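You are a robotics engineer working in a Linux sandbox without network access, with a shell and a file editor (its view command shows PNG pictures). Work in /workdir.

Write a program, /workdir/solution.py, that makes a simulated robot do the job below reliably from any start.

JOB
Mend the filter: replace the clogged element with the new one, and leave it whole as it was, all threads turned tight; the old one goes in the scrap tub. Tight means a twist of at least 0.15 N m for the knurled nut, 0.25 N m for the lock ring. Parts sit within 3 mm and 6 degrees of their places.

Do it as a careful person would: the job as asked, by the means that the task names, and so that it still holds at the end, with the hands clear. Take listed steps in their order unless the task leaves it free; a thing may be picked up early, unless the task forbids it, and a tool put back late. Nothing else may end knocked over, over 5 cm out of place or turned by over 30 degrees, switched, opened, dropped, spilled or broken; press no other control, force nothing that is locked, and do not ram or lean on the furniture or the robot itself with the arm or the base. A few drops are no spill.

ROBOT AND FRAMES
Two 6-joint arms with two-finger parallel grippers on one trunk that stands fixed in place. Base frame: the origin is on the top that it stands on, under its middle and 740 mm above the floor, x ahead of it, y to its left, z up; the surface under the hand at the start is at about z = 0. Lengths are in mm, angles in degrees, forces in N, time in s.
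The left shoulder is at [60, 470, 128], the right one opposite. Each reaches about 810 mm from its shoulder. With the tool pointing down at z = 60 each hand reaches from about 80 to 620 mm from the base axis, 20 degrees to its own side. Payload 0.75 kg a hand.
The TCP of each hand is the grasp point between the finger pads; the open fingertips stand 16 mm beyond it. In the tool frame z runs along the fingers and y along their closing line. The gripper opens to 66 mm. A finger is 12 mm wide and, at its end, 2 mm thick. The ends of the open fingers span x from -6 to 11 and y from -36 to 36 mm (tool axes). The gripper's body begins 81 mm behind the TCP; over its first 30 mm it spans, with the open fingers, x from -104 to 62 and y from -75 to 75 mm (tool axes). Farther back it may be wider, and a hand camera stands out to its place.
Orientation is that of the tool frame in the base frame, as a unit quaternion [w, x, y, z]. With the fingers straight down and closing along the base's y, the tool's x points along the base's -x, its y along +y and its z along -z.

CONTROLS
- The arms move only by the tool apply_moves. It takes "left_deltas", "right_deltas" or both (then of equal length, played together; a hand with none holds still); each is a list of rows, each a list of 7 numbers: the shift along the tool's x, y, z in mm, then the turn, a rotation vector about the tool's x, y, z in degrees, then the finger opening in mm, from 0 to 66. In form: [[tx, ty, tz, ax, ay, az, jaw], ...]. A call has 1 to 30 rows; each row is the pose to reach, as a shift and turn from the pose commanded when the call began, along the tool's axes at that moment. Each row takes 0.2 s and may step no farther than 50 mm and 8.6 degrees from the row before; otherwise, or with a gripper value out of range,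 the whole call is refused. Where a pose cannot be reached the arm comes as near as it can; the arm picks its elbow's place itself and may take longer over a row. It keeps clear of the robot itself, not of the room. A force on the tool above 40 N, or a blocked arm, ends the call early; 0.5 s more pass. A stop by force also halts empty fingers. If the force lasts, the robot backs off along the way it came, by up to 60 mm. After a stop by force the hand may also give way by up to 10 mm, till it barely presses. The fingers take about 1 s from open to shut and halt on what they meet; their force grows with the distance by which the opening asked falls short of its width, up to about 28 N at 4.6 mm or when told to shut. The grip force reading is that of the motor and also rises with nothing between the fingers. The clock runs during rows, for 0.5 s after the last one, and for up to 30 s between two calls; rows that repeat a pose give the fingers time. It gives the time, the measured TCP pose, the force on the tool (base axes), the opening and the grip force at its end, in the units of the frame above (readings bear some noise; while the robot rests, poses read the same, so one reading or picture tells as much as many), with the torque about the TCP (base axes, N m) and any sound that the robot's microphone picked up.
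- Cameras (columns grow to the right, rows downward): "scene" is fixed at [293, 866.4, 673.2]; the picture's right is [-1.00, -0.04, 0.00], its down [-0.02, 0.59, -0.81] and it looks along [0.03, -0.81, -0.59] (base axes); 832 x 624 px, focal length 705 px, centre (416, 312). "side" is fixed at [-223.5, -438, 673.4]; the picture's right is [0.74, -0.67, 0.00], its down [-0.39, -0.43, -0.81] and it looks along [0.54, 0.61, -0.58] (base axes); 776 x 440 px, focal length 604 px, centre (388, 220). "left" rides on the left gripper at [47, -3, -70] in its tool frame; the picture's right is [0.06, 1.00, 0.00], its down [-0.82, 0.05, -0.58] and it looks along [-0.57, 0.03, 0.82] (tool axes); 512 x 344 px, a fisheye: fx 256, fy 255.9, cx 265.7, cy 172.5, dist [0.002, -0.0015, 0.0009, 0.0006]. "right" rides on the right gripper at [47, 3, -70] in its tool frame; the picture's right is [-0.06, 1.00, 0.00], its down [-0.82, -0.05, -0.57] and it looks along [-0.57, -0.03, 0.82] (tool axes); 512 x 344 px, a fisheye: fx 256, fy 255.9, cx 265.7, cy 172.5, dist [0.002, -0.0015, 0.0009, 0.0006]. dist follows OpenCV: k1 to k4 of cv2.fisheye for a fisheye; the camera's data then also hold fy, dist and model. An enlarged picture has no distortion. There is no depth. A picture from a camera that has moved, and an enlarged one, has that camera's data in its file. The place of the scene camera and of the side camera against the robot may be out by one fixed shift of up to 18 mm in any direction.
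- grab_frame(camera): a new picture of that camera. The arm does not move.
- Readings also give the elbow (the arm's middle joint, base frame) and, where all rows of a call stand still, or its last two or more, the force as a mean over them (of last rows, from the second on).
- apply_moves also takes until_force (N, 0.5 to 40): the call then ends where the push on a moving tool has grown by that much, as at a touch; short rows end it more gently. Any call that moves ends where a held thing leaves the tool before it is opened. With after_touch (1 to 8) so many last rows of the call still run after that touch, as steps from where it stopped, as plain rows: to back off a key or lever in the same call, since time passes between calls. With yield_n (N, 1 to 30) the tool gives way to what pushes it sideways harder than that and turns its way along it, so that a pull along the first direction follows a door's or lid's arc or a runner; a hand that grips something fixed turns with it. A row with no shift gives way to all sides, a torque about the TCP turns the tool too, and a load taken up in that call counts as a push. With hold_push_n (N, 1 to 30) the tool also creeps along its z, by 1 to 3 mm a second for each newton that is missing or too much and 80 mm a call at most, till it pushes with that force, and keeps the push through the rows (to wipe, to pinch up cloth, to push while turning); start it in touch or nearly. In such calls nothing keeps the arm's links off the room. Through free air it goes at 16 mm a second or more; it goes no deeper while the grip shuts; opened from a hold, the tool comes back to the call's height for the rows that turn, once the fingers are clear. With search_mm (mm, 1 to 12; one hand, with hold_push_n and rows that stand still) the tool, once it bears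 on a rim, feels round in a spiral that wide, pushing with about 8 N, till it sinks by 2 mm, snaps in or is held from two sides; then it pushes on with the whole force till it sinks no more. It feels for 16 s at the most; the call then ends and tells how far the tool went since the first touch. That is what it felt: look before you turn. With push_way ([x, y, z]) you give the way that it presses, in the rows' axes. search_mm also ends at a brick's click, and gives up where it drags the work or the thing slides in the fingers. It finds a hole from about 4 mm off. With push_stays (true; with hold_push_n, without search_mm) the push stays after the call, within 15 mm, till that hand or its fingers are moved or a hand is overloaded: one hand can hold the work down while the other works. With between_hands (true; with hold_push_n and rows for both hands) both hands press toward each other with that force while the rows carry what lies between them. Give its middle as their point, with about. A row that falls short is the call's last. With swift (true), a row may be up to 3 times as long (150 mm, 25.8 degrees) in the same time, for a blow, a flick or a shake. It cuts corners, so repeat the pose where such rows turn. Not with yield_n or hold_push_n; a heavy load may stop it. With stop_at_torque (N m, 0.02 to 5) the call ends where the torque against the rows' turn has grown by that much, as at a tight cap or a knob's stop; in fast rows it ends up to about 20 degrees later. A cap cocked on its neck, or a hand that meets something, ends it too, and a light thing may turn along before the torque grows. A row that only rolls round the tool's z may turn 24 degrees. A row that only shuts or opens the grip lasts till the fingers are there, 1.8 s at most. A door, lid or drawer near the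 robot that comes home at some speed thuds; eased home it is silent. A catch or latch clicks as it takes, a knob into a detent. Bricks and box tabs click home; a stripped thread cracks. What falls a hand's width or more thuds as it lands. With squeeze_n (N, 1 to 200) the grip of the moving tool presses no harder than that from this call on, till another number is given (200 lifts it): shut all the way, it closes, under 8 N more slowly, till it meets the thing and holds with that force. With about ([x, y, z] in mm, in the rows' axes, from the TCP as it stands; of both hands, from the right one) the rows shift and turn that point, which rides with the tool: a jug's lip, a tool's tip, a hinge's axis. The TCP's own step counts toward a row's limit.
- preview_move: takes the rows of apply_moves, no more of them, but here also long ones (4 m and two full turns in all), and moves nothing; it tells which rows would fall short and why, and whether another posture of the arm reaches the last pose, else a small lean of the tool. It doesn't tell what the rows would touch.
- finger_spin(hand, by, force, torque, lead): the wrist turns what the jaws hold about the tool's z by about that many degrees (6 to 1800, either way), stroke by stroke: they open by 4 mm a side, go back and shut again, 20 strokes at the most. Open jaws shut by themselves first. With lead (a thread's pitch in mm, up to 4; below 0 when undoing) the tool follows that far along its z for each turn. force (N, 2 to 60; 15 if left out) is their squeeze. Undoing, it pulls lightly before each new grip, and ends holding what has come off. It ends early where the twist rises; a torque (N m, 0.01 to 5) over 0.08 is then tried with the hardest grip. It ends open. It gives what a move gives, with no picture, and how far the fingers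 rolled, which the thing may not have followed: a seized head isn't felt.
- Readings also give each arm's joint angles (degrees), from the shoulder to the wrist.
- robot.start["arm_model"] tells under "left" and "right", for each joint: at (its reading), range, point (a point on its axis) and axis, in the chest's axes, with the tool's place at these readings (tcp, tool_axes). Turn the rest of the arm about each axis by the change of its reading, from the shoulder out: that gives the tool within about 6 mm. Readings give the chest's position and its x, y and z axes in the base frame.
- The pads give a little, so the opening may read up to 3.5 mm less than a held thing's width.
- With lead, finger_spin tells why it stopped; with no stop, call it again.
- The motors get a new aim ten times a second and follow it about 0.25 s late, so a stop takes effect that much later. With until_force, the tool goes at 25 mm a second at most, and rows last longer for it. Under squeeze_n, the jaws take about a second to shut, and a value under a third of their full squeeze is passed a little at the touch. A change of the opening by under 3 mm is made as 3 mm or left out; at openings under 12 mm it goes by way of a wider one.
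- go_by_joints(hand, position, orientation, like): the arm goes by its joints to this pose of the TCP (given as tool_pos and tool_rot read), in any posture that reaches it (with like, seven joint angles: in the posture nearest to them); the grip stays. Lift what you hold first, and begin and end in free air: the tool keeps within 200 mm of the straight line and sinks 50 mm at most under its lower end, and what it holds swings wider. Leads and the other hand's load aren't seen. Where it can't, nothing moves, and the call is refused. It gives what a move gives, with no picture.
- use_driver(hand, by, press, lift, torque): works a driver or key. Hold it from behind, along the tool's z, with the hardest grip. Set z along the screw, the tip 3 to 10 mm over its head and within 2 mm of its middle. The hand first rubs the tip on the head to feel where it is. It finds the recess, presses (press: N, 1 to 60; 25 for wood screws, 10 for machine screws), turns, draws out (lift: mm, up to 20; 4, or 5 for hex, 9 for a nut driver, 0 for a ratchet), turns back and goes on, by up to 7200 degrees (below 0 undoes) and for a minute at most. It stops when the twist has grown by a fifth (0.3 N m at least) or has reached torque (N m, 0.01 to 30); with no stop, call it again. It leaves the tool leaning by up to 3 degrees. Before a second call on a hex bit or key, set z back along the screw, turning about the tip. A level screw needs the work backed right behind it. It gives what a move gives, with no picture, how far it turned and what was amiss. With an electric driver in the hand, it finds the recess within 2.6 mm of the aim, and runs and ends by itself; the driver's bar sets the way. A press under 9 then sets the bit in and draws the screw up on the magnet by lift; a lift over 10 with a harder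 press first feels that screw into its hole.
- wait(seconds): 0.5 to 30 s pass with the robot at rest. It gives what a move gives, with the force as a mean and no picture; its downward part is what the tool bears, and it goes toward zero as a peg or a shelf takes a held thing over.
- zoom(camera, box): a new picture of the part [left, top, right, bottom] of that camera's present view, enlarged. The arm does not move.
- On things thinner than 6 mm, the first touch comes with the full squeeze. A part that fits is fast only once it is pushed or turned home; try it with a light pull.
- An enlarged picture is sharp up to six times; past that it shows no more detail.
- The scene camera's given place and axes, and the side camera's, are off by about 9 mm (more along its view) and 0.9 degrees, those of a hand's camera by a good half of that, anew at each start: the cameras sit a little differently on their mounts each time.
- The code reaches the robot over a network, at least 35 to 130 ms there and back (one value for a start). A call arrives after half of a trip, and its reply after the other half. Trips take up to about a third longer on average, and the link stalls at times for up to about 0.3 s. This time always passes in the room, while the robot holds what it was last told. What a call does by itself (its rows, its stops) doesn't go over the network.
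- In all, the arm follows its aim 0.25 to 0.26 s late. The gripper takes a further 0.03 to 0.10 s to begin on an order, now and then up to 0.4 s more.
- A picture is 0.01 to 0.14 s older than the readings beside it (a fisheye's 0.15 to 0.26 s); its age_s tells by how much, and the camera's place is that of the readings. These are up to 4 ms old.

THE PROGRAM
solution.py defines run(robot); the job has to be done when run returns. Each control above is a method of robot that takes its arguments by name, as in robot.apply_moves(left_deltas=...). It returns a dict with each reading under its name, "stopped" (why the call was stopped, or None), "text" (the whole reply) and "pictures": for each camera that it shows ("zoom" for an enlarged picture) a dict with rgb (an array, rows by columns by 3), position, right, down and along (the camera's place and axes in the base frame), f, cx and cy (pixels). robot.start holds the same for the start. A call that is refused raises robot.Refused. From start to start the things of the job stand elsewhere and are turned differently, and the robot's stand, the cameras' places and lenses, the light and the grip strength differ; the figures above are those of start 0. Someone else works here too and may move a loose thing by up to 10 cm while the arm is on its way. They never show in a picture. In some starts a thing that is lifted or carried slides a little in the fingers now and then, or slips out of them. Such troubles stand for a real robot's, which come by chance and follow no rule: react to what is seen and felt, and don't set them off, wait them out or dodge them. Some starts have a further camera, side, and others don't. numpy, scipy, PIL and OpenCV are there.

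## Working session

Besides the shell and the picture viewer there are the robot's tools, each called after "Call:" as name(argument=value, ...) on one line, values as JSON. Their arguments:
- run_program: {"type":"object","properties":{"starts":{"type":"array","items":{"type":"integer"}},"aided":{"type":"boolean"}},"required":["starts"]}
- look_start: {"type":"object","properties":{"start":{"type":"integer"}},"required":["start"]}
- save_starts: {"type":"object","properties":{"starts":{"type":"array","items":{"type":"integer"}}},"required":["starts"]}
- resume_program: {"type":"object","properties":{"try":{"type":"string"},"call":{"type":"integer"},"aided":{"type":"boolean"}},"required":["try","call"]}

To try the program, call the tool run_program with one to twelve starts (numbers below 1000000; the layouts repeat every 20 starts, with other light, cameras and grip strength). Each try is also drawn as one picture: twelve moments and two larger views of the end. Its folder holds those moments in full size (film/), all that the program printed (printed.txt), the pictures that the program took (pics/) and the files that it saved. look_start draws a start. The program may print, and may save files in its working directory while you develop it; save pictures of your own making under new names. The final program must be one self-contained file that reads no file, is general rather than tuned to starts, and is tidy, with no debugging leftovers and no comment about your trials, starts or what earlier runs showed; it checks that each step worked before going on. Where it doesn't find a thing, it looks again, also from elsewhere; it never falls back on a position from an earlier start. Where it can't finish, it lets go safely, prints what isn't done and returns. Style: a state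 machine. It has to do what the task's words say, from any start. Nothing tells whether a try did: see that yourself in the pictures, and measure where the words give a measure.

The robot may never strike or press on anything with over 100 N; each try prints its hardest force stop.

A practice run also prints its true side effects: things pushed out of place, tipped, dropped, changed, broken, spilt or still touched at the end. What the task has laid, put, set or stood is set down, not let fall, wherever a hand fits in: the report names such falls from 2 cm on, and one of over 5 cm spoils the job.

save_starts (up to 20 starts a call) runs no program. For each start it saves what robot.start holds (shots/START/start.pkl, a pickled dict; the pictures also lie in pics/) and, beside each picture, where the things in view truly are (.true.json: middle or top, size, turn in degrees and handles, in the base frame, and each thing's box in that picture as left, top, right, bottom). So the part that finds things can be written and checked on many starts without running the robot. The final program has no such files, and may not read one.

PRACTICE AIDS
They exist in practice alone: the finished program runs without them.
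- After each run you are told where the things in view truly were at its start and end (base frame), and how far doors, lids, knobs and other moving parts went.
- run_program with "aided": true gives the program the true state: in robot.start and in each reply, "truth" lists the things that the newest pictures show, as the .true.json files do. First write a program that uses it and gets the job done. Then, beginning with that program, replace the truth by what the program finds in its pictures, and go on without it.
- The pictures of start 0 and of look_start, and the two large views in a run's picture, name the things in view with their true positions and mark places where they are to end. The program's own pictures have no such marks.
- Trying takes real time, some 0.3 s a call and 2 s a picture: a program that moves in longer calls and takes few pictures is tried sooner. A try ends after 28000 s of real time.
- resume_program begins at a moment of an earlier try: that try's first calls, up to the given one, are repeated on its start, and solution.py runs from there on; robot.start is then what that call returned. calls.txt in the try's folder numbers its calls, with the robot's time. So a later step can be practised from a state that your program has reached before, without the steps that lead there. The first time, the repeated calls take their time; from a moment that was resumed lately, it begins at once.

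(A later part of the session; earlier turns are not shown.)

View /tmp/m.png

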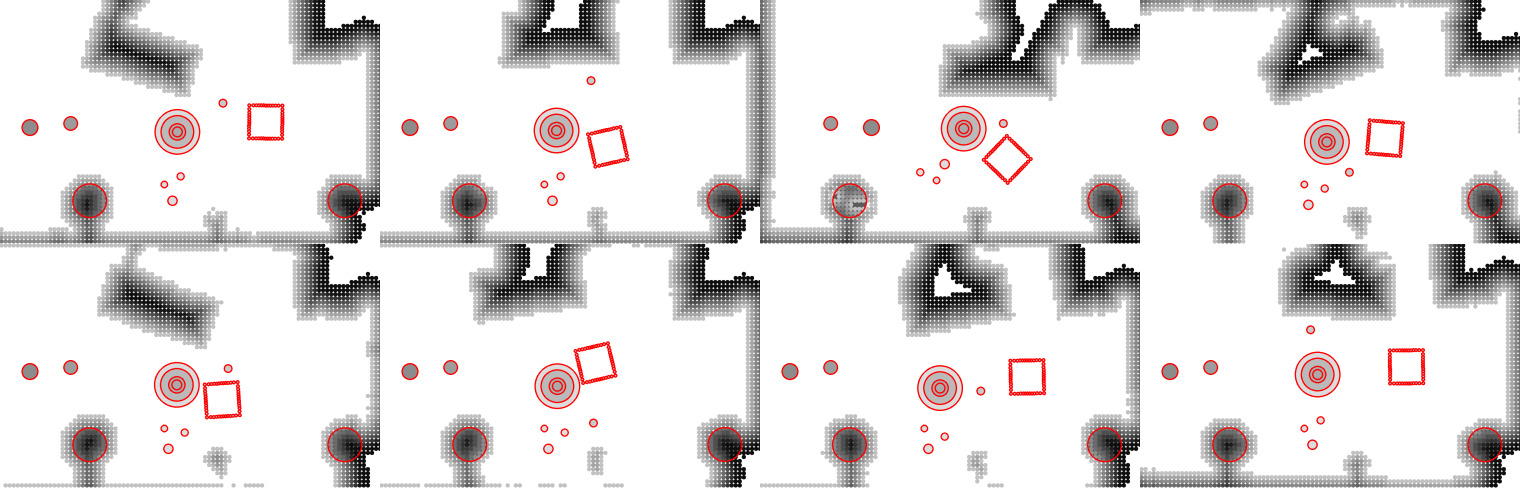

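```bash
cd /workdir; wc -l src/*.py dev/hooks.py; cat src/f_job.py
```

```text
  162 src/a_geom.py
  189 src/b_vision.py
  234 src/c_things.py
  344 src/d_arm.py
  240 src/e_hands.py
  463 src/f_job.py
  124 dev/hooks.py
 1756 total


# ---------------------------------------------------------------- the job

NUT_TWIST, RING_TWIST = 0.26, 0.5       # N m, well over the 0.15 and 0.25 that count as tight


class Job(Hands):
    """The state machine. Each state does one step, checks it, and returns the name of the next."""

    def __init__(self, robot):
        super().__init__(robot)
        self.views, self.stud_seen = [], []
        self.nut, self.ring = Thread(1, 6), Thread(2, 3)
        self.scrapped = self.snapped = False

    @property
    def centre(self):
        return self.bench.filter.p

    @property
    def yaw(self):
        """The left arm's heading at the filter."""
        return self.left.bearing(self.centre)

    @property
    def stud(self):
        """The stud's place, as measured on the parts that came off it."""
        return at(np.mean(self.stud_seen + [self.centre], axis=0), 0)

    @property
    def top(self):
        """The height of the filter as it stands."""
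        return 176 if BOWL in self.bench.stack else 152

    # -- survey

    def find_filter(self):
        """A rough pose of the filter, from the fixed cameras or from the left hand's."""
        def pictures():
            yield self.robot.start['pictures'].values()
            for station, roll in product(self.STATIONS, (0, 115, -115)):
                self.left.move(*self.station(self.left, *station, 310, roll))
                yield [self.robot.grab_frame(camera=camera)['pictures'][camera] for camera in ('left', 'scene')]

        for batch in pictures():
            fits = [fit for fit in (self.bench.locate(View(picture), FILTER) for picture in batch) if fit and fit.count > 90]
            if fits:
                best = max(fits, key=lambda fit: fit.count)
                return Pose(at(np.median([fit.p for fit in fits], axis=0), 0), turn([0, 0, heading(best.R[:, 0])]))
        raise Setback('the filter is not to be found')

    def glance(self, arm):
        """Takes a wide picture for the map."""
        self.views.append((arm, arm.q, arm.look()))
        return self.views[-1][2]

    def sight(self, calibration):
        fit = self.bench.locate(self.glance(calibration.arm), calibration.thing, calibration.landmark(), 90)
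        if fit:
            calibration.sight(Pose(fit.p, fit.R))

    def draw_map(self):
        """Finds the loose things and the bare table in the wide pictures."""
        for arm, q, view in self.views:
            view.p, view.R = arm.camera_pose(q)
        for thing in (TUB, NEW):
            fits = [(arm.offset.any(), fit.count * fit.share / np.linalg.norm(fit.p - view.p), Pose(fit.p, fit.R))
                    for arm, _, view in self.views for fit in [self.bench.locate(view, thing)] if fit]
            if fits:
                self.bench.places[thing] = max(fits, key=lambda entry: entry[:2])[2]
        self.bench.bare[:] = False
        for _, _, view in self.views:
            self.bench.record(view)

    def gauge_left(self):
        """Measures the left arm's errors, and the filter's place, from the poses that the work will need."""
        arm = self.left
        for each in self.arms:
            each.resync()
        self.right.move(*self.rest_pose(self.right))
        calibration = Calibration(arm, FILTER, self.find_filter(), 30)

        def go(back, z, tilt, roll=0, swing=0):
            centre = calibration.landmark().p
            yaw = arm.bearing(centre) + swing
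            arm.move(at(centre - back * along(yaw), z), facing(yaw, tilt, roll))

        for pose in ((40, 280, 8), (0, 245, 4, 110), (0, 245, 4, -110)):
            go(*pose)
            self.sight(calibration)
        calibration.check(2)
        go(110, 230, 0)
        calibration.sight_fingers()
        calibration.sight()
        go(75, 100, 45, swing=25)
        calibration.sight(outline=FILTER.plate)
        go(110, 230, 0)
        go(0, 230, 0)
        calibration.sight()
        calibration.check(6)
        self.bench.filter = calibration.landmark()
        return 'choose'

    def survey(self):
        for arm, stations in ((self.left, self.STATIONS[:2]), (self.right, self.STATIONS[2:])):
            for station, roll in zip(np.repeat(stations, 3, axis=0), (-115, 0, 115, 115, 0, -115)):
                arm.move(*self.station(arm, *station, roll=roll))
                self.glance(arm)
            if arm is self.left:
                arm.move(*self.rest_pose(arm))
        self.draw_map()
        return 'choose'

    def gauge_right(self):
        """Measures the right arm's errors on the tub."""
        arm = self.right
        calibration = Calibration(arm, TUB, self.place_of(TUB), 15)
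        for distance, roll in ((250, -100), (250, 100), (230, 0), (170, 0)):
            self.use(arm).travel(*self.viewpoint(arm, at(calibration.landmark().p, TUB.height), distance, roll))
            self.sight(calibration)
        arm.travel(*self.rest_pose(arm))
        calibration.sight_fingers()
        calibration.check(4)
        self.draw_map()
        self.views.clear()
        return 'choose'

    def choose(self):
        """Picks the next step from what is on the filter and in the hands."""
        stack = self.bench.stack
        if self.bench.filter is None:
            return 'gauge_left'
        if not self.bench.bare.any():
            return 'survey'
        if self.views:
            return 'gauge_right'
        if OLD in stack:
            if self.left.load:
                return 'put_aside'
            if stack[-1] is NUT:
                return 'undo_nut'
            return 'undo_ring' if stack[-1] is BOWL and self.ring.tight else 'take_off'
        if not self.scrapped:
            return 'scrap'
        if NUT in stack and not self.nut.tight:
            return 'tighten_nut'
        if BOWL in stack and not self.ring.tight:
            return 'tighten_ring'
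        if GUARD not in stack:
            return 'put_on'
        return 'inspect' if self.snapped else 'push_guard'

    # -- taking apart

    def reach_for(self, part, foot, R):
        """Brings the open fingers down round a part on the filter."""
        arm, p = self.use(self.left), grip_point(part, foot, R)
        arm.set_jaw(part.width + 14)
        arm.travel(at(p, self.top + 35), R)
        arm.settle(1.5, 4)
        arm.move(p + 8 * UP, step=6)
        arm.settle(1, 2)
        arm.move(p, step=2.5)
        arm.settle(0.8, 0.8)

    def lift_clear(self):
        """Lifts the held part straight off the filter."""
        arm, part = self.left, self.left.load.part
        height = self.top + (26 if part is BOWL else 14)
        arm.carry(at(self.stud, arm.foot[2] + 15), step=3)
        arm.carry(at(self.stud, height), step=7)
        if arm.foot[2] < height - 8:
            raise Setback(f'the {part.name} does not come off')
        self.check_grip(arm)
        self.bench.stack.remove(part)

    def take_off(self):
        arm, part = self.left, self.bench.stack[-1]
        foot, tilt = at(self.stud, part.seat), part.tilts[0]
        if part is OLD:
            merit, best = self.plan_carry(arm, OLD, [self.place_of(TUB).p + TUB.floor * UP], OLD.tilts[:2])
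            tilt = best if merit > 0 else tilt
        self.reach_for(part, foot, facing(self.yaw, tilt))
        self.grip(arm, part, foot, tilt)
        if part in (BAFFLE, SEAL):
            self.check_grip(arm)
            self.stud_seen.append(arm.foot)
        self.lift_clear()
        return 'choose'

    def put_aside(self):
        self.park(self.left, self.parking_spot)
        return 'choose'

    def ring_pose(self, swing, back=0., up=0.):
        """The fingers come at the ring aslant, from a heading that is swing more than the arm's own."""
        R = facing(self.yaw + swing, 45)
        return Pose(at(self.centre - back * along(self.yaw + swing), RING.hold + self.ring.rise + up) - R @ [3, 0, 7], R)

    def sweep(self, start, end, back=0.):
        """Swings the hand round the ring."""
        swings = np.linspace(start, end, int(abs(end - start) / 8) + 2)[1:]
        self.left.follow(self.left.along_poses(self.left.aim, [self.ring_pose(swing, back) for swing in swings]))

    def come_to_ring(self):
        arm = self.use(self.left)
        arm.set_jaw(OPEN)
        arm.travel(*self.ring_pose(RING.swings[0], 70, 32))
        arm.move(*self.ring_pose(RING.swings[0], 25), step=12)

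    def leave_ring(self, swing):
        self.left.move(*self.ring_pose(swing, 70, 32))

    def grip_ring(self, swing):
        arm = self.left
        arm.move(*self.ring_pose(swing), step=8)
        arm.settle(1.5, 1.5)
        arm.set_jaw(0, squeeze_n=HARDEST)
        if not -5 < arm.gap - RING.width < 2:
            raise Setback('the fingers have missed the lock ring')

    def swing_back(self, start, end):
        """Lets go of the ring and swings round it at a distance."""
        self.left.set_jaw(OPEN)
        self.left.move(*self.ring_pose(start, 25), step=12)
        if start != end:
            self.sweep(start, end, 25)

    def gives_way(self):
        """Pulls lightly upward on what the fingers hold, and tells whether it came along."""
        arm = self.left
        p, before = arm.goal.p, arm.p[2]
        arm.move(p + 8 * UP, step=4)
        if arm.p[2] - before > 4.2:
            return True
        arm.move(p, step=4)
        return False

    def undo_ring(self):
        (near, far), ring = RING.swings, self.ring
        self.come_to_ring()
        for _ in range(24):
            self.grip_ring(near)
            ring.backed += far - near
            self.sweep(near, far)
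            free = ring.backed > ring.travel and self.gives_way()
            if free:
                self.left.move(*self.ring_pose(far), step=4)
            self.swing_back(far, near)
            if free:
                self.leave_ring(near)
                ring.tight = False
                return 'choose'
        raise Setback('the lock ring does not come loose')

    @property
    def nut_foot(self):
        return at(self.stud, NUT.seat + self.nut.rise)

    def roll_back(self, angle):
        """Lets go of the nut and rolls the open fingers round it."""
        arm = self.left
        arm.load = None
        arm.set_jaw(NUT.width + 12)
        arm.roll(angle)
        arm.move(grip_point(NUT, self.nut_foot, arm.goal.R))
        arm.settle(1, 1)

    def undo_nut(self):
        arm, nut = self.left, self.nut
        self.reach_for(NUT, self.nut_foot, facing(self.yaw, 0, -150))
        nut.tight = False
        for _ in range(16):
            self.grip(arm, NUT, self.nut_foot, 0)
            arm.roll(300)
            nut.backed += 300
            if nut.backed > nut.travel + 90 and self.gives_way():
                self.lift_clear()
                arm.roll(-150)
                return 'choose'
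            self.roll_back(-300)
        raise Setback('the nut does not come loose')

    def scrap(self):
        """Stands the old element in the tub, with the hand that has room there."""
        spot = self.place_of(TUB).p + TUB.floor * UP
        arm = next((arm for arm in self.arms if arm.load), None)
        if arm is None:
            place = self.place_of(OLD).p
            plans = [(*self.plan_carry(arm, OLD, feet), arm) for feet in ([place, spot], [place]) for arm in self.arms]
            merit, tilt, arm = max(plans[:2], key=lambda plan: plan[0])
            if merit < -5:
                merit, tilt, arm = max(plans[2:], key=lambda plan: plan[0])
            self.pick(arm, OLD, tilt)
        elif self.plan_grip(arm, OLD, spot, arm.load.tilt)[0] < -1:
            self.park(arm, lambda part: self.handover_spot(part, arm, arm.load.tilt))
        else:
            self.use(arm).travel(*self.viewpoint(arm, spot, 220))
            if self.confirm(arm, TUB):
                spot = self.bench.places[TUB].p + TUB.floor * UP
                self.hold_over(arm, spot, 60)
                if not self.review(arm):
                    self.set_down(arm, spot)
                    self.check_scrap(arm)
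        return 'choose'

    def check_scrap(self, arm):
        """Looks whether the old element has come to stand in the tub."""
        foot = self.bench.places.pop(OLD).p
        arm.travel(*self.viewpoint(arm, foot, 220))
        self.confirm(arm, TUB)
        tub = self.bench.places[TUB]
        self.scrapped = np.abs(tub.R.T @ (foot - tub.p)).max() < 50 or not self.spot(arm.look(), OLD)

    # -- building up

    def put_on(self):
        arm, part = self.left, (NEW, SEAL, BAFFLE, NUT, BOWL, GUARD)[len(self.bench.stack)]
        if not arm.load:
            self.fetch(part)
            return 'choose'
        entry = {BOWL: 139, GUARD: 164}.get(part, 150)
        height = self.top + (26 if part is BOWL else 14)

        def upright():
            return facing(self.yaw + (20 if arm.load.tilt > 22 else 0), arm.load.tilt, 150 if part is NUT else 0)

        self.use(arm).travel(at(self.stud, height) - upright() @ arm.load.foot, upright())
        self.check_grip(arm)
        depth = min(10, entry - part.seat) if part is not NUT else 7
        for shift in (0 * UP, *(2.2 * around(6))):
            arm.carry(at(self.stud + shift, entry + 6), step=3)
            arm.settle(0.5, 1.5, arm.load.foot)
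            arm.carry(at(self.stud + shift, entry - depth), step=2)
            if arm.foot[2] < entry - depth / 2 + (part is NUT):
                break
        else:
            raise Setback(f'the {part.name} does not go on')
        if part is NUT:
            self.bench.stack.append(NUT)
            self.nut.backed = self.nut.travel
            return 'tighten_nut'
        arm.heard.clear()
        arm.carry(at(self.stud, part.seat + 6), step=4)
        arm.carry(at(self.stud, part.seat - 3), step=2)
        if arm.foot[2] > part.seat + 5.5:
            raise Setback(f'the {part.name} does not go down to its seat')
        self.bench.stack.append(part)
        if part is GUARD:
            return 'push_guard'
        if part is BOWL:
            self.ring.backed = self.ring.travel + 60
        self.leave_top()
        return 'choose'

    def leave_top(self):
        """Lets go of the uppermost part and rises clear of the filter."""
        self.release(self.left)
        self.left.move(at(self.left.p, self.top + 35), step=8)

    def tighten_nut(self):
        """Runs the nut down; when the twist grows past that of free running, goes on in small steps."""
        arm, nut, twists = self.left, self.nut, []
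        if not arm.load:
            self.reach_for(NUT, self.nut_foot, facing(self.yaw, 0, 150))
        for _ in range(14):
            self.grip(arm, NUT, self.nut_foot, 0, HARDEST)
            rolled, miss = 0, arm.miss
            while rolled < 280 and flat(arm.miss - miss) < 5:
                grown = np.array(twists[-2:] or [0]) - (np.percentile(twists, 30) if len(twists) > 8 else 0.1)
                if grown.min() > NUT_TWIST:
                    nut.tight = True
                    self.leave_top()
                    return 'choose'
                step = 4 if grown.max() > 0.08 else 25 if nut.backed < 400 else 50
                arm.roll(-step)
                rolled, nut.backed = rolled + step, nut.backed - step
                twists.append(arm.twist(self.stud))
            self.roll_back(rolled)
        raise Setback('the nut does not get tight')

    def tighten_ring(self):
        """Turns the ring till it withstands the hardest grip in two strokes running."""
        (near, far), arm, ring = RING.swings, self.left, self.ring
        self.come_to_ring()
        self.sweep(near, far, 25)
        withstood = 0
        for _ in range(22):
            self.grip_ring(far)
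            swing, miss, held = far, arm.miss, False
            while swing > near and not held:
                step = 10 if ring.backed < 200 else 45
                ring.backed -= step
                self.sweep(swing, swing - step)
                swing -= step
                held = arm.twist(self.centre) > RING_TWIST or flat(arm.miss - miss) > 4
            withstood = withstood + 1 if held else 0
            self.swing_back(swing, near if withstood == 2 else far)
            if withstood == 2:
                self.leave_ring(near)
                ring.tight = True
                return 'choose'
        raise Setback('the lock ring does not get tight')

    def push_guard(self):
        arm = self.left
        if not arm.load:
            self.reach_for(GUARD, at(self.stud, GUARD.seat + 1), facing(self.yaw, GUARD.tilts[0]))
            self.grip(arm, GUARD, at(self.stud, GUARD.seat + 1), GUARD.tilts[0])
        for depth in range(7, 32, 3):
            arm.carry(at(self.stud, GUARD.seat - depth), step=3)
            if 'snap' in arm.heard:
                self.leave_top()
                self.snapped = True
                return 'choose'
        raise Setback('the guard does not snap on')

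    def inspect(self):
        """Looks whether the filter is whole, and takes the hands away."""
        if not self.is_on_filter(GUARD):
            raise Setback('the guard is not in its place')
        self.left.travel(*self.rest_pose(self.left))
        return 'done'

    # -- setbacks

    def recover(self):
        """Frees the hands, and finds out where a part is that has left them."""
        stack, lost = self.bench.stack, []
        for arm in self.arms:
            arm.set_jaw(arm.jaw)
            part = arm.load and arm.load.part
            if part and arm.gap < part.width - 7:
                arm.load = None
                lost.append((part, arm.p))
            elif part in stack and arm.foot[2] > part.seat + 12:
                stack.remove(part)
            elif part in stack:
                self.release(arm)
            if not arm.load and arm.jaw == 0:
                arm.set_jaw(arm.gap + 14)
            if self.bench.filter:
                arm.back_off()
            arm.resync()
        if OLD in stack and BOWL in stack:
            self.ring.tight = True
        for part, last in lost:
            if flat(last - self.centre) > 60 or not self.is_on_filter(part):
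                self.seek(part, last)
        return 'choose'

    def is_on_filter(self, part):
        """Looks whether a part is the uppermost on the filter, and notes it."""
        stack, arm = self.bench.stack, self.use(self.left)
        if part not in stack:
            stack.append(part)
        arm.set_jaw(OPEN)
        arm.travel(*self.viewpoint(arm, at(self.centre, self.top), 70))
        pose = Pose(self.nut_foot if part is NUT else at(self.stud, part.seat), UPRIGHT)
        if Fit(arm.look(part.corners(pose, 10)), part.free_outline, pose, [2, 2, 2, .01, .01, .01], 4).share < 0.4:
            stack.remove(part)
        return part in stack
```

```bash
cd /workdir; cat src/e_hands.py
```

```text
# ---------------------------------------------------------------- handling

def grip_point(part, foot, R):
    """Where the TCP is when the tool, turned by R, grips an upright part."""
    return foot + (part.hold + 3.5 * flat(R[:, 2])) * UP - R @ part.pad


def standoff(part):
    """How far back along its fingers the hand stands to look at a part."""
    return part.height - part.hold + 38


class Hands:
    """Finding, gripping, carrying and setting down."""

    STATIONS = ((-40, 290), (15, 270), (-68, 380), (-35, 380))      # bearings and distances from the left shoulder

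    def __init__(self, robot):
        self.robot, self.bench = robot, Bench()
        self.left, self.right = self.arms = [Arm(robot, side, self.bench) for side in ('left', 'right')]

    # -- looking

    @staticmethod
    def station(arm, bearing, distance, z=280., roll=0.):
        """A pose over the table, given for the left arm and mirrored for the right."""
        bearing *= 1 if arm.side == 'left' else -1
        return Pose(at(arm.chain.shoulder + distance * along(bearing), z), facing(bearing, 0, roll))

    def rest_pose(self, arm):
        return self.station(arm, -15, 240, 310)

    def use(self, arm):
        """Gets the other arm out of the way of this one."""
        for other in self.arms:
            if other is not arm and np.linalg.norm(other.goal.p - self.rest_pose(other).p) > 30:
                other.travel(*self.rest_pose(other))
        return arm

    def review(self, arm):
        """Takes a wide picture, follows the things that have been moved, and tells whether there were any."""
        view, moved = arm.look(), False
        for thing, pose in list(self.bench.places.items()):
            if thing.missing(view, pose) and not self.bench.hides(view.p, pose.p, thing):
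                moved = True
                del self.bench.places[thing]
                self.spot(view, thing)
        self.bench.record(view)
        return moved

    def spot(self, view, thing, near=None):
        fit = self.bench.locate(view, thing, near, 25)
        if fit:
            self.bench.places[thing] = Pose(fit.p, fit.R)
        return fit is not None

    def seek(self, thing, last=None):
        """Looks for a thing from more and more places, beginning with those near its last one."""
        stops = [(arm, self.station(arm, *station)) for arm in self.arms for station in self.STATIONS if not arm.load]
        if last is not None:
            stops.sort(key=lambda stop: flat(stop[1].p - last))
        for (arm, (p, R)), roll in product(stops, (0, 115, -115)):
            self.use(arm).travel(p, turn([0, 0, roll]) @ R)
            if self.spot(arm.look(), thing):
                return
        raise Setback(f'the {thing.name} is not to be found')

    def viewpoint(self, arm, point, distance, roll=0.):
        """A pose from which the camera sees a point between the fingers, as steeply as the arm can."""
        for tilt in (0, 10, 20, 30, 45, 60):
            R = facing(arm.bearing(point), tilt, roll)
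            p = point - R @ [-0.12 * distance, 0, distance]
            q = arm.posture(p, R)
            if q is not None and clearance(arm.balls(q, OPEN, arm.load), self.bench.columns()) > 20:
                return Pose(p, R)
        raise Setback(f'the {arm.side} camera cannot be brought there')

    def place_of(self, thing):
        if thing not in self.bench.places:
            self.seek(thing)
        return self.bench.places[thing]

    def confirm(self, arm, thing):
        """Measures a thing's place from close by, and tells whether it is about where it was thought to be."""
        before = self.bench.places.pop(thing)
        if self.spot(arm.look(thing.corners(before, 18)), thing, before) or self.spot(arm.look(), thing):
            return flat(self.bench.places[thing].p - before.p) < 8
        self.seek(thing, before.p)
        return False

    def check_grip(self, arm):
        """Measures where the held part is in the fingers: about where it was, or slid by some way."""
        part, foot, tilt = arm.load
        view = arm.look(part.corners(Pose(arm.foot, arm.R @ facing(0, tilt).T), 10))
        if arm.gap < part.width - 7:
            raise Setback(f'the {part.name} has left the hand')
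        pose = Pose(arm.foot, arm.R @ facing(0, tilt).T)
        near, slid = (Fit(view, part.free_outline, pose, [sigma, .5, sigma, .01, .01, .01], doubt, arm.R, part.hold)
                      for sigma, doubt in ((0.6, 1.5), (8, 9)))
        fit = slid if slid.count > 1.2 * near.count else near
        if fit.share > 0.3:
            arm.load = Load(part, arm.R.T @ (fit.p - arm.p), tilt)

    # -- planning

    def plan_grip(self, arm, part, foot, tilt):
        """The best tool orientation of this tilt for a part at a place, and its merit: mostly the room round the hand."""
        columns, best = self.bench.columns(but=part), (-np.inf, None)
        for swing in (0, 15, -15, 30, -30, 50, -50, 70, -70, 90, -90, 120, -120):
            if best[0] >= 20 - 0.05 * abs(swing):
                break
            R = facing(arm.bearing(foot) + swing, tilt)
            p = grip_point(part, foot, R)
            postures = [arm.posture(p + shift, R, margin=6) for shift in (0, -standoff(part) * R[:, 2], 60 * UP)]
            if all(q is not None for q in postures):
                room = min(20, *(clearance(arm.balls(q, part.width + 16), columns) for q in postures))
                best = max(best, (room - 0.05 * abs(swing), R), key=lambda entry: entry[0])
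        return best

    def orientation(self, arm, part, foot, tilt):
        R = self.plan_grip(arm, part, foot, tilt)[1]
        if R is None:
            raise Setback(f'the {arm.side} arm cannot hold the {part.name} there')
        return R

    def plan_carry(self, arm, part, feet, tilts=None):
        """The best tilt for gripping a part at all of some places, and its merit."""
        best = (-np.inf, None)
        for tilt in tilts or part.tilts:
            if best[0] < 20 - 0.15 * tilt:
                merit = min(self.plan_grip(arm, part, foot, tilt)[0] for foot in feet) - 0.15 * tilt
                best = max(best, (merit, tilt), key=lambda entry: entry[0])
        return best

    def free_spots(self, part, wish, usable):
        """Spots that leave room round a part, the best first: those near the wished one."""
        spots, columns = self.bench.cells.reshape(-1, 3), self.bench.columns(but=part)
        spots = spots[usable(spots)]
        wanted = np.where(columns[:, 3] > 80, 125, 110 if part.height > 80 else 55)
        lack = (wanted + columns[:, 2] - flat(spots[:, None, :2] - columns[:, :2])).max(1)
        return spots[np.argsort(8 * np.maximum(lack, 0) + flat(spots - wish))]

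    def parking_spot(self, part):
        """Small parts stand near the filter, tall ones well to the side."""
        shoulder, centre = self.left.chain.shoulder, self.bench.filter.p
        wish = shoulder + 290 * along(15) if part.height > 80 else centre + 210 * along(self.left.bearing(centre) - 150)
        return self.free_spots(part, wish, lambda spots: np.abs(flat(spots - shoulder) - 365) < 85)[0]

    # -- moving things

    def grip(self, arm, part, foot, tilt, squeeze=None):
        """Shuts the fingers on a part that stands between them."""
        arm.set_jaw(0, squeeze_n=squeeze or part.squeeze)
        if not -5 < arm.gap - part.width < 2:
            raise Setback(f'the fingers have missed the {part.name}')
        arm.load = Load(part, arm.R.T @ (foot - arm.p), tilt)

    def release(self, arm):
        """Lets the arm relax where it is, and opens the fingers."""
        part, arm.load, arm.aim = arm.load.part, None, arm.q
        arm.play([arm.aim])
        arm.set_jaw(part.width + 16)

    def pick(self, arm, part, tilt):
        """Lifts a part off the table. Tells False, with nothing done, if it turns out to stand elsewhere."""
        R = self.orientation(arm, part, self.bench.places[part].p, tilt)
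        self.use(arm).set_jaw(part.width + 16)
        arm.travel(grip_point(part, self.bench.places[part].p, R) - standoff(part) * R[:, 2], R)
        if not self.confirm(arm, part):
            return False
        foot = self.bench.places[part].p
        arm.move(grip_point(part, foot, R) - 10 * R[:, 2], step=8)
        arm.settle(1, 2)
        arm.move(grip_point(part, foot, R), step=2.5)
        arm.settle(1, 1)
        self.grip(arm, part, foot, tilt)
        del self.bench.places[part]
        arm.carry(foot + 25 * UP, step=6)
        self.check_grip(arm)
        return True

    def fetch(self, part):
        """Has the left hand take up a part from the table."""
        for attempt in range(6):
            merit, tilt = self.plan_carry(self.left, part, [self.place_of(part).p])
            if merit < -8 or merit < 10 and attempt < 2 and self.plan_carry(self.right, part, [self.place_of(part).p])[0] > merit + 6:
                self.hand_over(part)
            elif self.pick(self.left, part, tilt):
                return
        raise Setback(f'the {part.name} could not be taken up')

    def hold_over(self, arm, spot, height):
        """Brings the held part upright to a height over a spot on the table."""
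        part, foot, tilt = arm.load
        R = self.orientation(arm, part, spot, tilt)
        self.use(arm).travel(spot + height * UP - R @ foot, R)

    def set_down(self, arm, spot):
        """Lowers the held part onto a spot right under it, lets go and draws back."""
        part = arm.load.part
        self.check_grip(arm)
        arm.carry(spot + 4 * UP, step=6)
        for depth in (4, 7, 10, 13):
            arm.carry(spot - depth * UP, step=2)
            if arm.force[2] > 5 or arm.miss[2] > 1.5 and arm.foot[2] < spot[2] + 4:
                break
        if arm.foot[2] > spot[2] + 9:
            raise Setback(f'the {part.name} does not come down on the table')
        self.bench.places[part] = Pose(at(arm.foot, spot[2]), UPRIGHT)
        self.release(arm)
        arm.move(arm.p - standoff(part) * arm.R[:, 2], step=8)

    def park(self, arm, choose):
        """Stands the held part on the spot that choose gives."""
        part = arm.load.part
        for _ in range(3):
            spot = choose(part)
            self.hold_over(arm, spot, 25)
            if not self.review(arm):
                break
        self.set_down(arm, spot)
        self.confirm(arm, part)

    def handover_spot(self, part, giver, tilt):
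        """A spot where one arm can stand a part for the other, and its merit."""
        taker = self.arms[giver is self.left]
        shoulders = [arm.chain.shoulder for arm in self.arms]
        spots = self.free_spots(part, np.mean(shoulders, 0) + [150, 0, 0], lambda s: np.all([flat(s - p) < 600 for p in shoulders], 0))
        merits = [min(self.plan_grip(giver, part, spot, tilt)[0], self.plan_carry(taker, part, [spot])[0]) for spot in spots[:24:3]]
        return spots[:24:3][np.argmax(np.minimum(merits, 12))]

    def hand_over(self, part):
        """Has the right hand bring a part into the left one's reach."""
        merit, tilt = self.plan_carry(self.right, part, [self.bench.places[part].p])
        if merit < -8:
            raise Setback(f'no hand has room to grip the {part.name}')
        if self.pick(self.right, part, tilt):
            self.park(self.right, lambda held: self.handover_spot(held, self.right, tilt))
```

```bash
cd /workdir; cat src/a_geom.py src/b_vision.py
```

```text
"""Replaces the clogged element of the air filter.

A state machine (Job) takes the filter apart, swaps the element and builds the filter up again. The hand cameras
first measure the arms' own errors on the filter; after that all poses are true ones, in mm and degrees.
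"""
import heapq
import re
from collections import Counter, namedtuple
from itertools import product

import cv2
import numpy as np

UP = np.array([0., 0., 1.])
UPRIGHT = np.eye(3)
DOWN = np.diag([-1., 1., -1.])      # the tool with its fingers straight down
OPEN = 66.
HARDEST = 200       # a squeeze that sets the grip no limit

Pose = namedtuple('Pose', 'p R')


class Setback(Exception):
    """A step did not work."""


# ---------------------------------------------------------------- geometry

def turn(vec):
    """Rotation matrix of a rotation vector in degrees."""
    return cv2.Rodrigues(np.radians(np.asarray(vec, float)))[0]


def turn_of(R):
    """Rotation vector, in degrees, of a rotation matrix."""
    w = np.array([R[2, 1] - R[1, 2], R[0, 2] - R[2, 0], R[1, 0] - R[0, 1]]) / 2
    s, c = np.linalg.norm(w), (np.trace(R) - 1) / 2
    if s < 1e-6 and c < 0:
        return np.degrees(cv2.Rodrigues(R)[0].ravel())
    return np.degrees(w * np.arctan2(s, c) / max(s, 1e-12))


def from_quat(q):
    w, *v = np.array(q, float) / np.linalg.norm(q)
    s = np.linalg.norm(v)
    return turn(np.array(v) * np.degrees(2 * np.arctan2(s, w)) / max(s, 1e-12))


def to_quat(R):
    v = np.radians(turn_of(R))
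    a = np.linalg.norm(v)
    return [float(np.cos(a / 2)), *map(float, v * np.sin(a / 2) / max(a, 1e-12))]


def nearest_rotation(M):
    U, _, V = np.linalg.svd(M)
    return U @ V


def facing(yaw, tilt=0., roll=0.):
    """Tool orientation with the fingers down, raised by tilt toward the heading yaw, and rolled about themselves."""
    return turn([0, 0, yaw]) @ turn([0, -tilt, 0]) @ turn([0, 0, roll]) @ DOWN


def heading(v):
    return float(np.degrees(np.arctan2(v[1], v[0])))


def along(yaw):
    return np.array([np.cos(np.radians(yaw)), np.sin(np.radians(yaw)), 0.])


def wrap(angle):
    return (angle + 180) % 360 - 180


def unit(v):
    return v / (np.linalg.norm(v, axis=-1, keepdims=True) + 1e-12)


def at(xy, z):
    return np.array([xy[0], xy[1], z], float)


def flat(v):
    """Horizontal length."""
    return np.hypot(v[..., 0], v[..., 1])


def around(count):
    """Horizontal unit vectors, evenly spread."""
    angles = np.arange(count) * 2 * np.pi / count
    return np.c_[np.cos(angles), np.sin(angles), np.zeros(count)]


def table_grid(step):
    x, y = np.mgrid[-90:800:step, -600:800:step]
    return np.dstack([x, y, 0 * x]).astype(float)


def solve(residual, x, sigma, soft=None, centre=None, rounds=4):
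    """Gauss-Newton fit with a prior of width sigma; residuals beyond soft count ever less.

    Returns the fit and its information matrix."""
    x, sigma = np.array(x, float), np.asarray(sigma, float)
    centre = np.zeros(len(x)) if centre is None else centre
    steps = np.diag(np.minimum(sigma, 1) * 0.01)
    for _ in range(rounds):
        r = residual(x)
        J = np.array([(residual(x + d) - r) / d.sum() for d in steps]).T
        w = np.ones(len(r)) if soft is None else 1 / (1 + (r / soft) ** 2)
        H = J.T @ (J * w[:, None]) + np.diag(sigma ** -2.)
        x = x - np.linalg.solve(H, J.T @ (w * r) + (x - centre) / sigma ** 2)
    return x, H


class Chain:
    """Kinematics of one arm, from the model that the robot gives."""

    def __init__(self, model, chest):
        self.live = [k for k, a in enumerate(model['axis']) if any(a)]
        self.home = np.array(model['at'])[self.live]
        self.range = np.array(model['range'])[self.live]
        self.points = np.array(model['point'])[self.live] + chest
        self.axes = unit(np.array(model['axis'])[self.live])
        self.tcp = np.array(model['tcp']) + chest
        self.tool = nearest_rotation(np.array(model['tool_axes']).T)
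        self.shoulder = self.points[1]

    def frames(self, q):
        R, t, points, axes = np.eye(3), np.zeros(3), [], []
        for point, axis, angle in zip(self.points, self.axes, q - self.home):
            points.append(R @ point + t)
            axes.append(R @ axis)
            Q = turn(axis * angle)
            t, R = t + R @ (point - Q @ point), R @ Q
        return R @ self.tcp + t, R @ self.tool, np.array(points), np.array(axes)

    def pose(self, q):
        return Pose(*self.frames(q)[:2])

    def joints(self, p, R, q):
        """Joint angles near q for the pose, or None if there are none."""
        for _ in range(40):
            p1, R1, points, axes = self.frames(q)
            e = np.r_[p - p1, 3 * turn_of(R @ R1.T)]
            if np.abs(e).max() < 0.005:
                return q
            J = np.r_[np.radians(np.cross(axes, p1 - points)).T, 3 * axes.T]
            dq = np.linalg.solve(J.T @ J + 1e-3 * np.eye(6), J.T @ e)
            q = q + dq * min(1, 20 / np.abs(dq).max())
        return None

    def weight(self, q):
        """Rough gravity torque on each joint, in N m."""
        p, R, P, A = self.frames(q)
        masses = ((0.8, 0.3 * P[1] + 0.7 * P[2], 2), (0.8, (P[2] + P[4]) / 2, 3), (0.9, p - R @ [15, 0, 105], 6))
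        torque = np.zeros(6)
        for mass, c, n in masses:
            d = (c - P[:n]) * mass * 9.81e-3
            torque[:n] += d[:, 0] * A[:n, 1] - d[:, 1] * A[:n, 0]
        return torque


# ---------------------------------------------------------------- pictures

# Colours as tests on log red/green (u), log blue/green (v) and log brightness (w), each against the table's, and on
# hue and chroma, the angle and the distance from white. Glare marks the pixels whose red is cut off.
Tones = namedtuple('Tones', 'u v w hue chroma glare')
COLOURS = {
    'table': lambda t: (np.hypot(t.u, t.v) < 0.13) & (t.w > -0.8),
    'black': lambda t: t.w < -0.75,
    'dim': lambda t: t.w < -0.4,
    'white': lambda t: (t.chroma < 0.14) & (t.w > -0.45),
    'blue': lambda t: (t.v > 0.25) & (t.u < 0.15),
    'deep blue': lambda t: (t.v > 0.53) & (t.u < 0.15),
    'orange': lambda t: (t.chroma > 0.2) & (t.hue < -28) & (t.hue > -68 - 14 * t.glare),
    'brass': lambda t: (t.chroma > 0.25) & (t.hue < -68) & (t.hue > -115),
    'red': lambda t: (t.chroma > 0.36) & (np.abs(t.hue) < 18),
    'brown': lambda t: (t.u > 0.31) & (t.u < 0.66) & (np.abs(t.v) < 0.2) & (t.w < 0) | (t.w < -0.75) & (t.u > 0.1),
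}


class Camera:
    """Projection of one picture."""

    def __init__(self, picture):
        self.f = picture['f']
        self.centre = np.array([picture['cx'], picture['cy']]) - 0.5
        self.size = np.array(picture['rgb'].shape[1::-1])
        self.fisheye = picture.get('model') == 'fisheye'
        self.p = np.array(picture['position'], float)
        self.R = nearest_rotation(np.array([picture['right'], picture['down'], picture['along']]).T)

    def project(self, points):
        d = (points - self.p) @ self.R
        if self.fisheye:
            r = np.hypot(d[..., :1], d[..., 1:2]) + 1e-9
            return self.centre + self.f * d[..., :2] / r * np.arctan2(r, d[..., 2:])
        return self.centre + self.f * d[..., :2] / np.maximum(d[..., 2:], 1)

    def shows(self, pixels, margin=0):
        return ((pixels >= margin) & (pixels <= self.size - 1 - margin)).all(-1)


class View(Camera):
    """A picture with its colours classed."""

    def __init__(self, picture):
        super().__init__(picture)
        self.image = picture['rgb'].astype(np.float32)
        log = np.log(cv2.GaussianBlur(self.image, (0, 0), 0.8) + 8)
        tones = np.dstack([log[..., 0] - log[..., 1], log[..., 2] - log[..., 1], log[..., 1]])
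        green = (tones[..., 0] < -0.12) & (np.abs(tones[..., 1] + 0.15) < 0.25) & (tones[..., 2] > 3.7)
        u, v, w = (tones - (np.median(tones[green], axis=0) if green.sum() > 50 else [-0.3, -0.2, 4.7])).transpose(2, 0, 1)
        self.tones = Tones(u, v, w, np.degrees(np.arctan2(v - 0.1, u - 0.24)), np.hypot(v - 0.1, u - 0.24), self.image[..., 0] > 245)
        self.masks = {}

    def mask(self, name):
        """Pixels of a colour, as 'blue' or 'not blue'."""
        if name not in self.masks:
            if name.startswith('not '):
                self.masks[name] = 1 - self.mask(name[4:])
            else:
                self.masks[name] = COLOURS[name](self.tones).astype(np.float32)
        return self.masks[name]

    @staticmethod
    def sample(image, pixels):
        xy = pixels.reshape(-1, 2).astype(np.float32)
        rows = np.resize(xy, (len(xy) // 1000 + 1, 1000, 2))
        values = cv2.remap(image, rows, None, cv2.INTER_LINEAR, borderMode=cv2.BORDER_CONSTANT)
        return values.reshape(-1, *image.shape[2:])[:len(xy)].reshape(*pixels.shape[:-1], *image.shape[2:])

    def colour_at(self, name, points):
        return self.sample(self.mask(name), self.project(points))

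    def edges(self, pixels, normals, inside, outside, reach):
        """Shifts along the normals to the edge between two colours, and where there is one."""
        steps = np.arange(-reach - 6, reach + 6.01, 0.5)
        lines = pixels[:, None] + normals[:, None] * steps[:, None]
        k = np.arange(12, len(steps) - 12)
        a, b = (np.cumsum(self.sample(self.mask(c), lines), 1) for c in (inside, outside))
        fits = np.minimum(a[:, k - 3] - a[:, k - 9], b[:, k + 9] - b[:, k + 3]) > 3.6
        rgb = self.sample(self.image, lines)
        contrast = np.linalg.norm(rgb[:, k + 2] - rgb[:, k - 2], axis=2)
        best = k[np.argmax(fits * (contrast + 20) * (1 - 0.3 * np.abs(steps[k]) / reach), 1)]
        profile = rgb[np.arange(len(best))[:, None], best[:, None] + np.arange(-7, 8)]
        inner = profile[:, :4].mean(1, keepdims=True)
        jump = profile[:, -4:].mean(1, keepdims=True) - inner
        share = ((profile[:, 3:12] - inner) * jump).sum(2) / ((jump ** 2).sum(2) + 1e-6)
        shifts = steps[best] + (4.5 - np.clip(share, 0, 1).sum(1)) / 2
        return shifts, fits.any(1) & self.shows(pixels + normals * shifts[:, None], 6)


# ---------------------------------------------------------------- outlines

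class Edge:
    """Points along an outline, with tangents, outward directions and the colours on its two sides."""

    def __init__(self, points, tangents, outward, inside, outside):
        self.points = points
        self.tangents, self.outward = (np.broadcast_to(v, points.shape) for v in (tangents, outward))
        self.inside, self.outside = inside, outside

    def where(self, keep):
        return Edge(self.points[keep], self.tangents[keep], self.outward[keep], self.inside, self.outside)


def line(a, b, outward, count, inside, outside):
    a, b = np.array(a, float), np.array(b, float)
    points = a + (b - a) * (np.arange(count)[:, None] + 0.5) / count
    return Edge(points, unit(b - a), np.array(outward, float), inside, outside)


def circle(radius, z, inside, outside, count=72):
    out = around(count)
    return Edge(radius * out + z * UP, np.cross(UP, out), out, inside, outside)


def facing_eye(edge, eye):
    return ((eye - edge.points) * edge.outward).sum(1) > 0


def cylinder(eye, radius, foot, top, inside, outside):
    """Silhouette of a cylinder about the z axis, seen from eye: its top rim, its foot's rim and its two sides."""
    upper, lower = circle(radius, top, inside, outside), circle(radius, foot, inside, outside)
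    edges = [upper.where(facing_eye(upper, eye) != (eye[2] > top)), lower.where(facing_eye(lower, eye) != (eye[2] < foot))]
    if flat(eye) > 1.1 * radius:
        for side in (1, -1):
            out = along(heading(eye) + side * np.degrees(np.arccos(radius / flat(eye))))
            count = int(np.clip((top - foot) / 2, 3, 24))
            edges.append(line(at(radius * out, foot), at(radius * out, top), out, count, inside, outside))
    return edges


def finger_outline(gap):
    """Silhouette of the two fingertips, in the tool frame."""
    edges = []
    for side in (1, -1):
        y = side * gap / 2
        edges += [line([7.2, y, 16], [-1, y, 16], [0, -side, 0], 12, 'black', 'not black'),
                  line([8.5, y + side * 0.1, 15], [13.1, y + side * 2, 0.3], [1, 0, 0], 12, 'black', 'not black'),
                  line([-2.1, y, 15], [-6, y, -8], [0, -side, 0], 16, 'black', 'not black')]
    return edges


class Fit:
    """Pose of an outline fitted to a view. Shifts count along the frame's axes, turns about its pivot."""

    def __init__(self, view, outline, start, sigma, doubt, frame=UPRIGHT, pivot=0.):
        """Sigma bounds the three shifts and the three turns; edges are sought within doubt mm at first."""
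        self.view, self.frame, self.start = view, frame, start
        self.pivot = pivot * start.R[:, 2]
        self.x = np.zeros(6)
        scale = view.f / np.linalg.norm(start.p + self.pivot - view.p)
        widest = max(doubt * scale, 5)
        for reach in np.geomspace(widest, 4, int(np.log2(widest)) + 1).round():
            points, pixels, normals = self.measure(outline, reach)
            noise = max(0.5, reach / 6)
            self.x, self.information = solve(
                lambda x: ((self.pixels(points, x) - pixels) * normals).sum(1) / noise, self.x, sigma, soft=1, rounds=3)
        self.misses = np.abs(((self.pixels(points, self.x) - pixels) * normals).sum(1))
        self.count = int((self.misses < max(1.5, 0.3 * scale)).sum())
        self.share = self.count / max(self.tried, 1)
        self.p, self.R = self.pose(self.x)

    def pose(self, x):
        p, R = self.start
        Q = turn(self.frame @ x[3:])
        return Pose(p + self.frame @ x[:3] + self.pivot - Q @ self.pivot, Q @ R)

    def pixels(self, points, x):
        p, R = self.pose(x)
        return self.view.project(p + points @ R.T)

    def measure(self, outline, reach):
        p, R = self.pose(self.x)
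        found, self.tried = [(np.zeros((0, 3)), np.zeros((0, 2)), np.zeros((0, 2)))], 0
        for edge in outline(R.T @ (self.view.p - p)):
            edge = edge.where(self.view.shows(self.pixels(edge.points, self.x), 6))
            if not len(edge.points):
                continue
            pixels = self.pixels(edge.points, self.x)
            normals = unit(self.pixels(edge.points + 0.1 * edge.tangents, self.x) - pixels)[:, ::-1] * [1, -1]
            outward = self.pixels(edge.points + 0.1 * edge.outward, self.x) - pixels
            normals *= np.sign((normals * outward).sum(1))[:, None]
            shifts, seen = self.view.edges(pixels, normals, edge.inside, edge.outside, reach)
            found.append((edge.points[seen], (pixels + normals * shifts[:, None])[seen], normals[seen]))
            self.tried += len(pixels)
        return map(np.concatenate, zip(*found))
```

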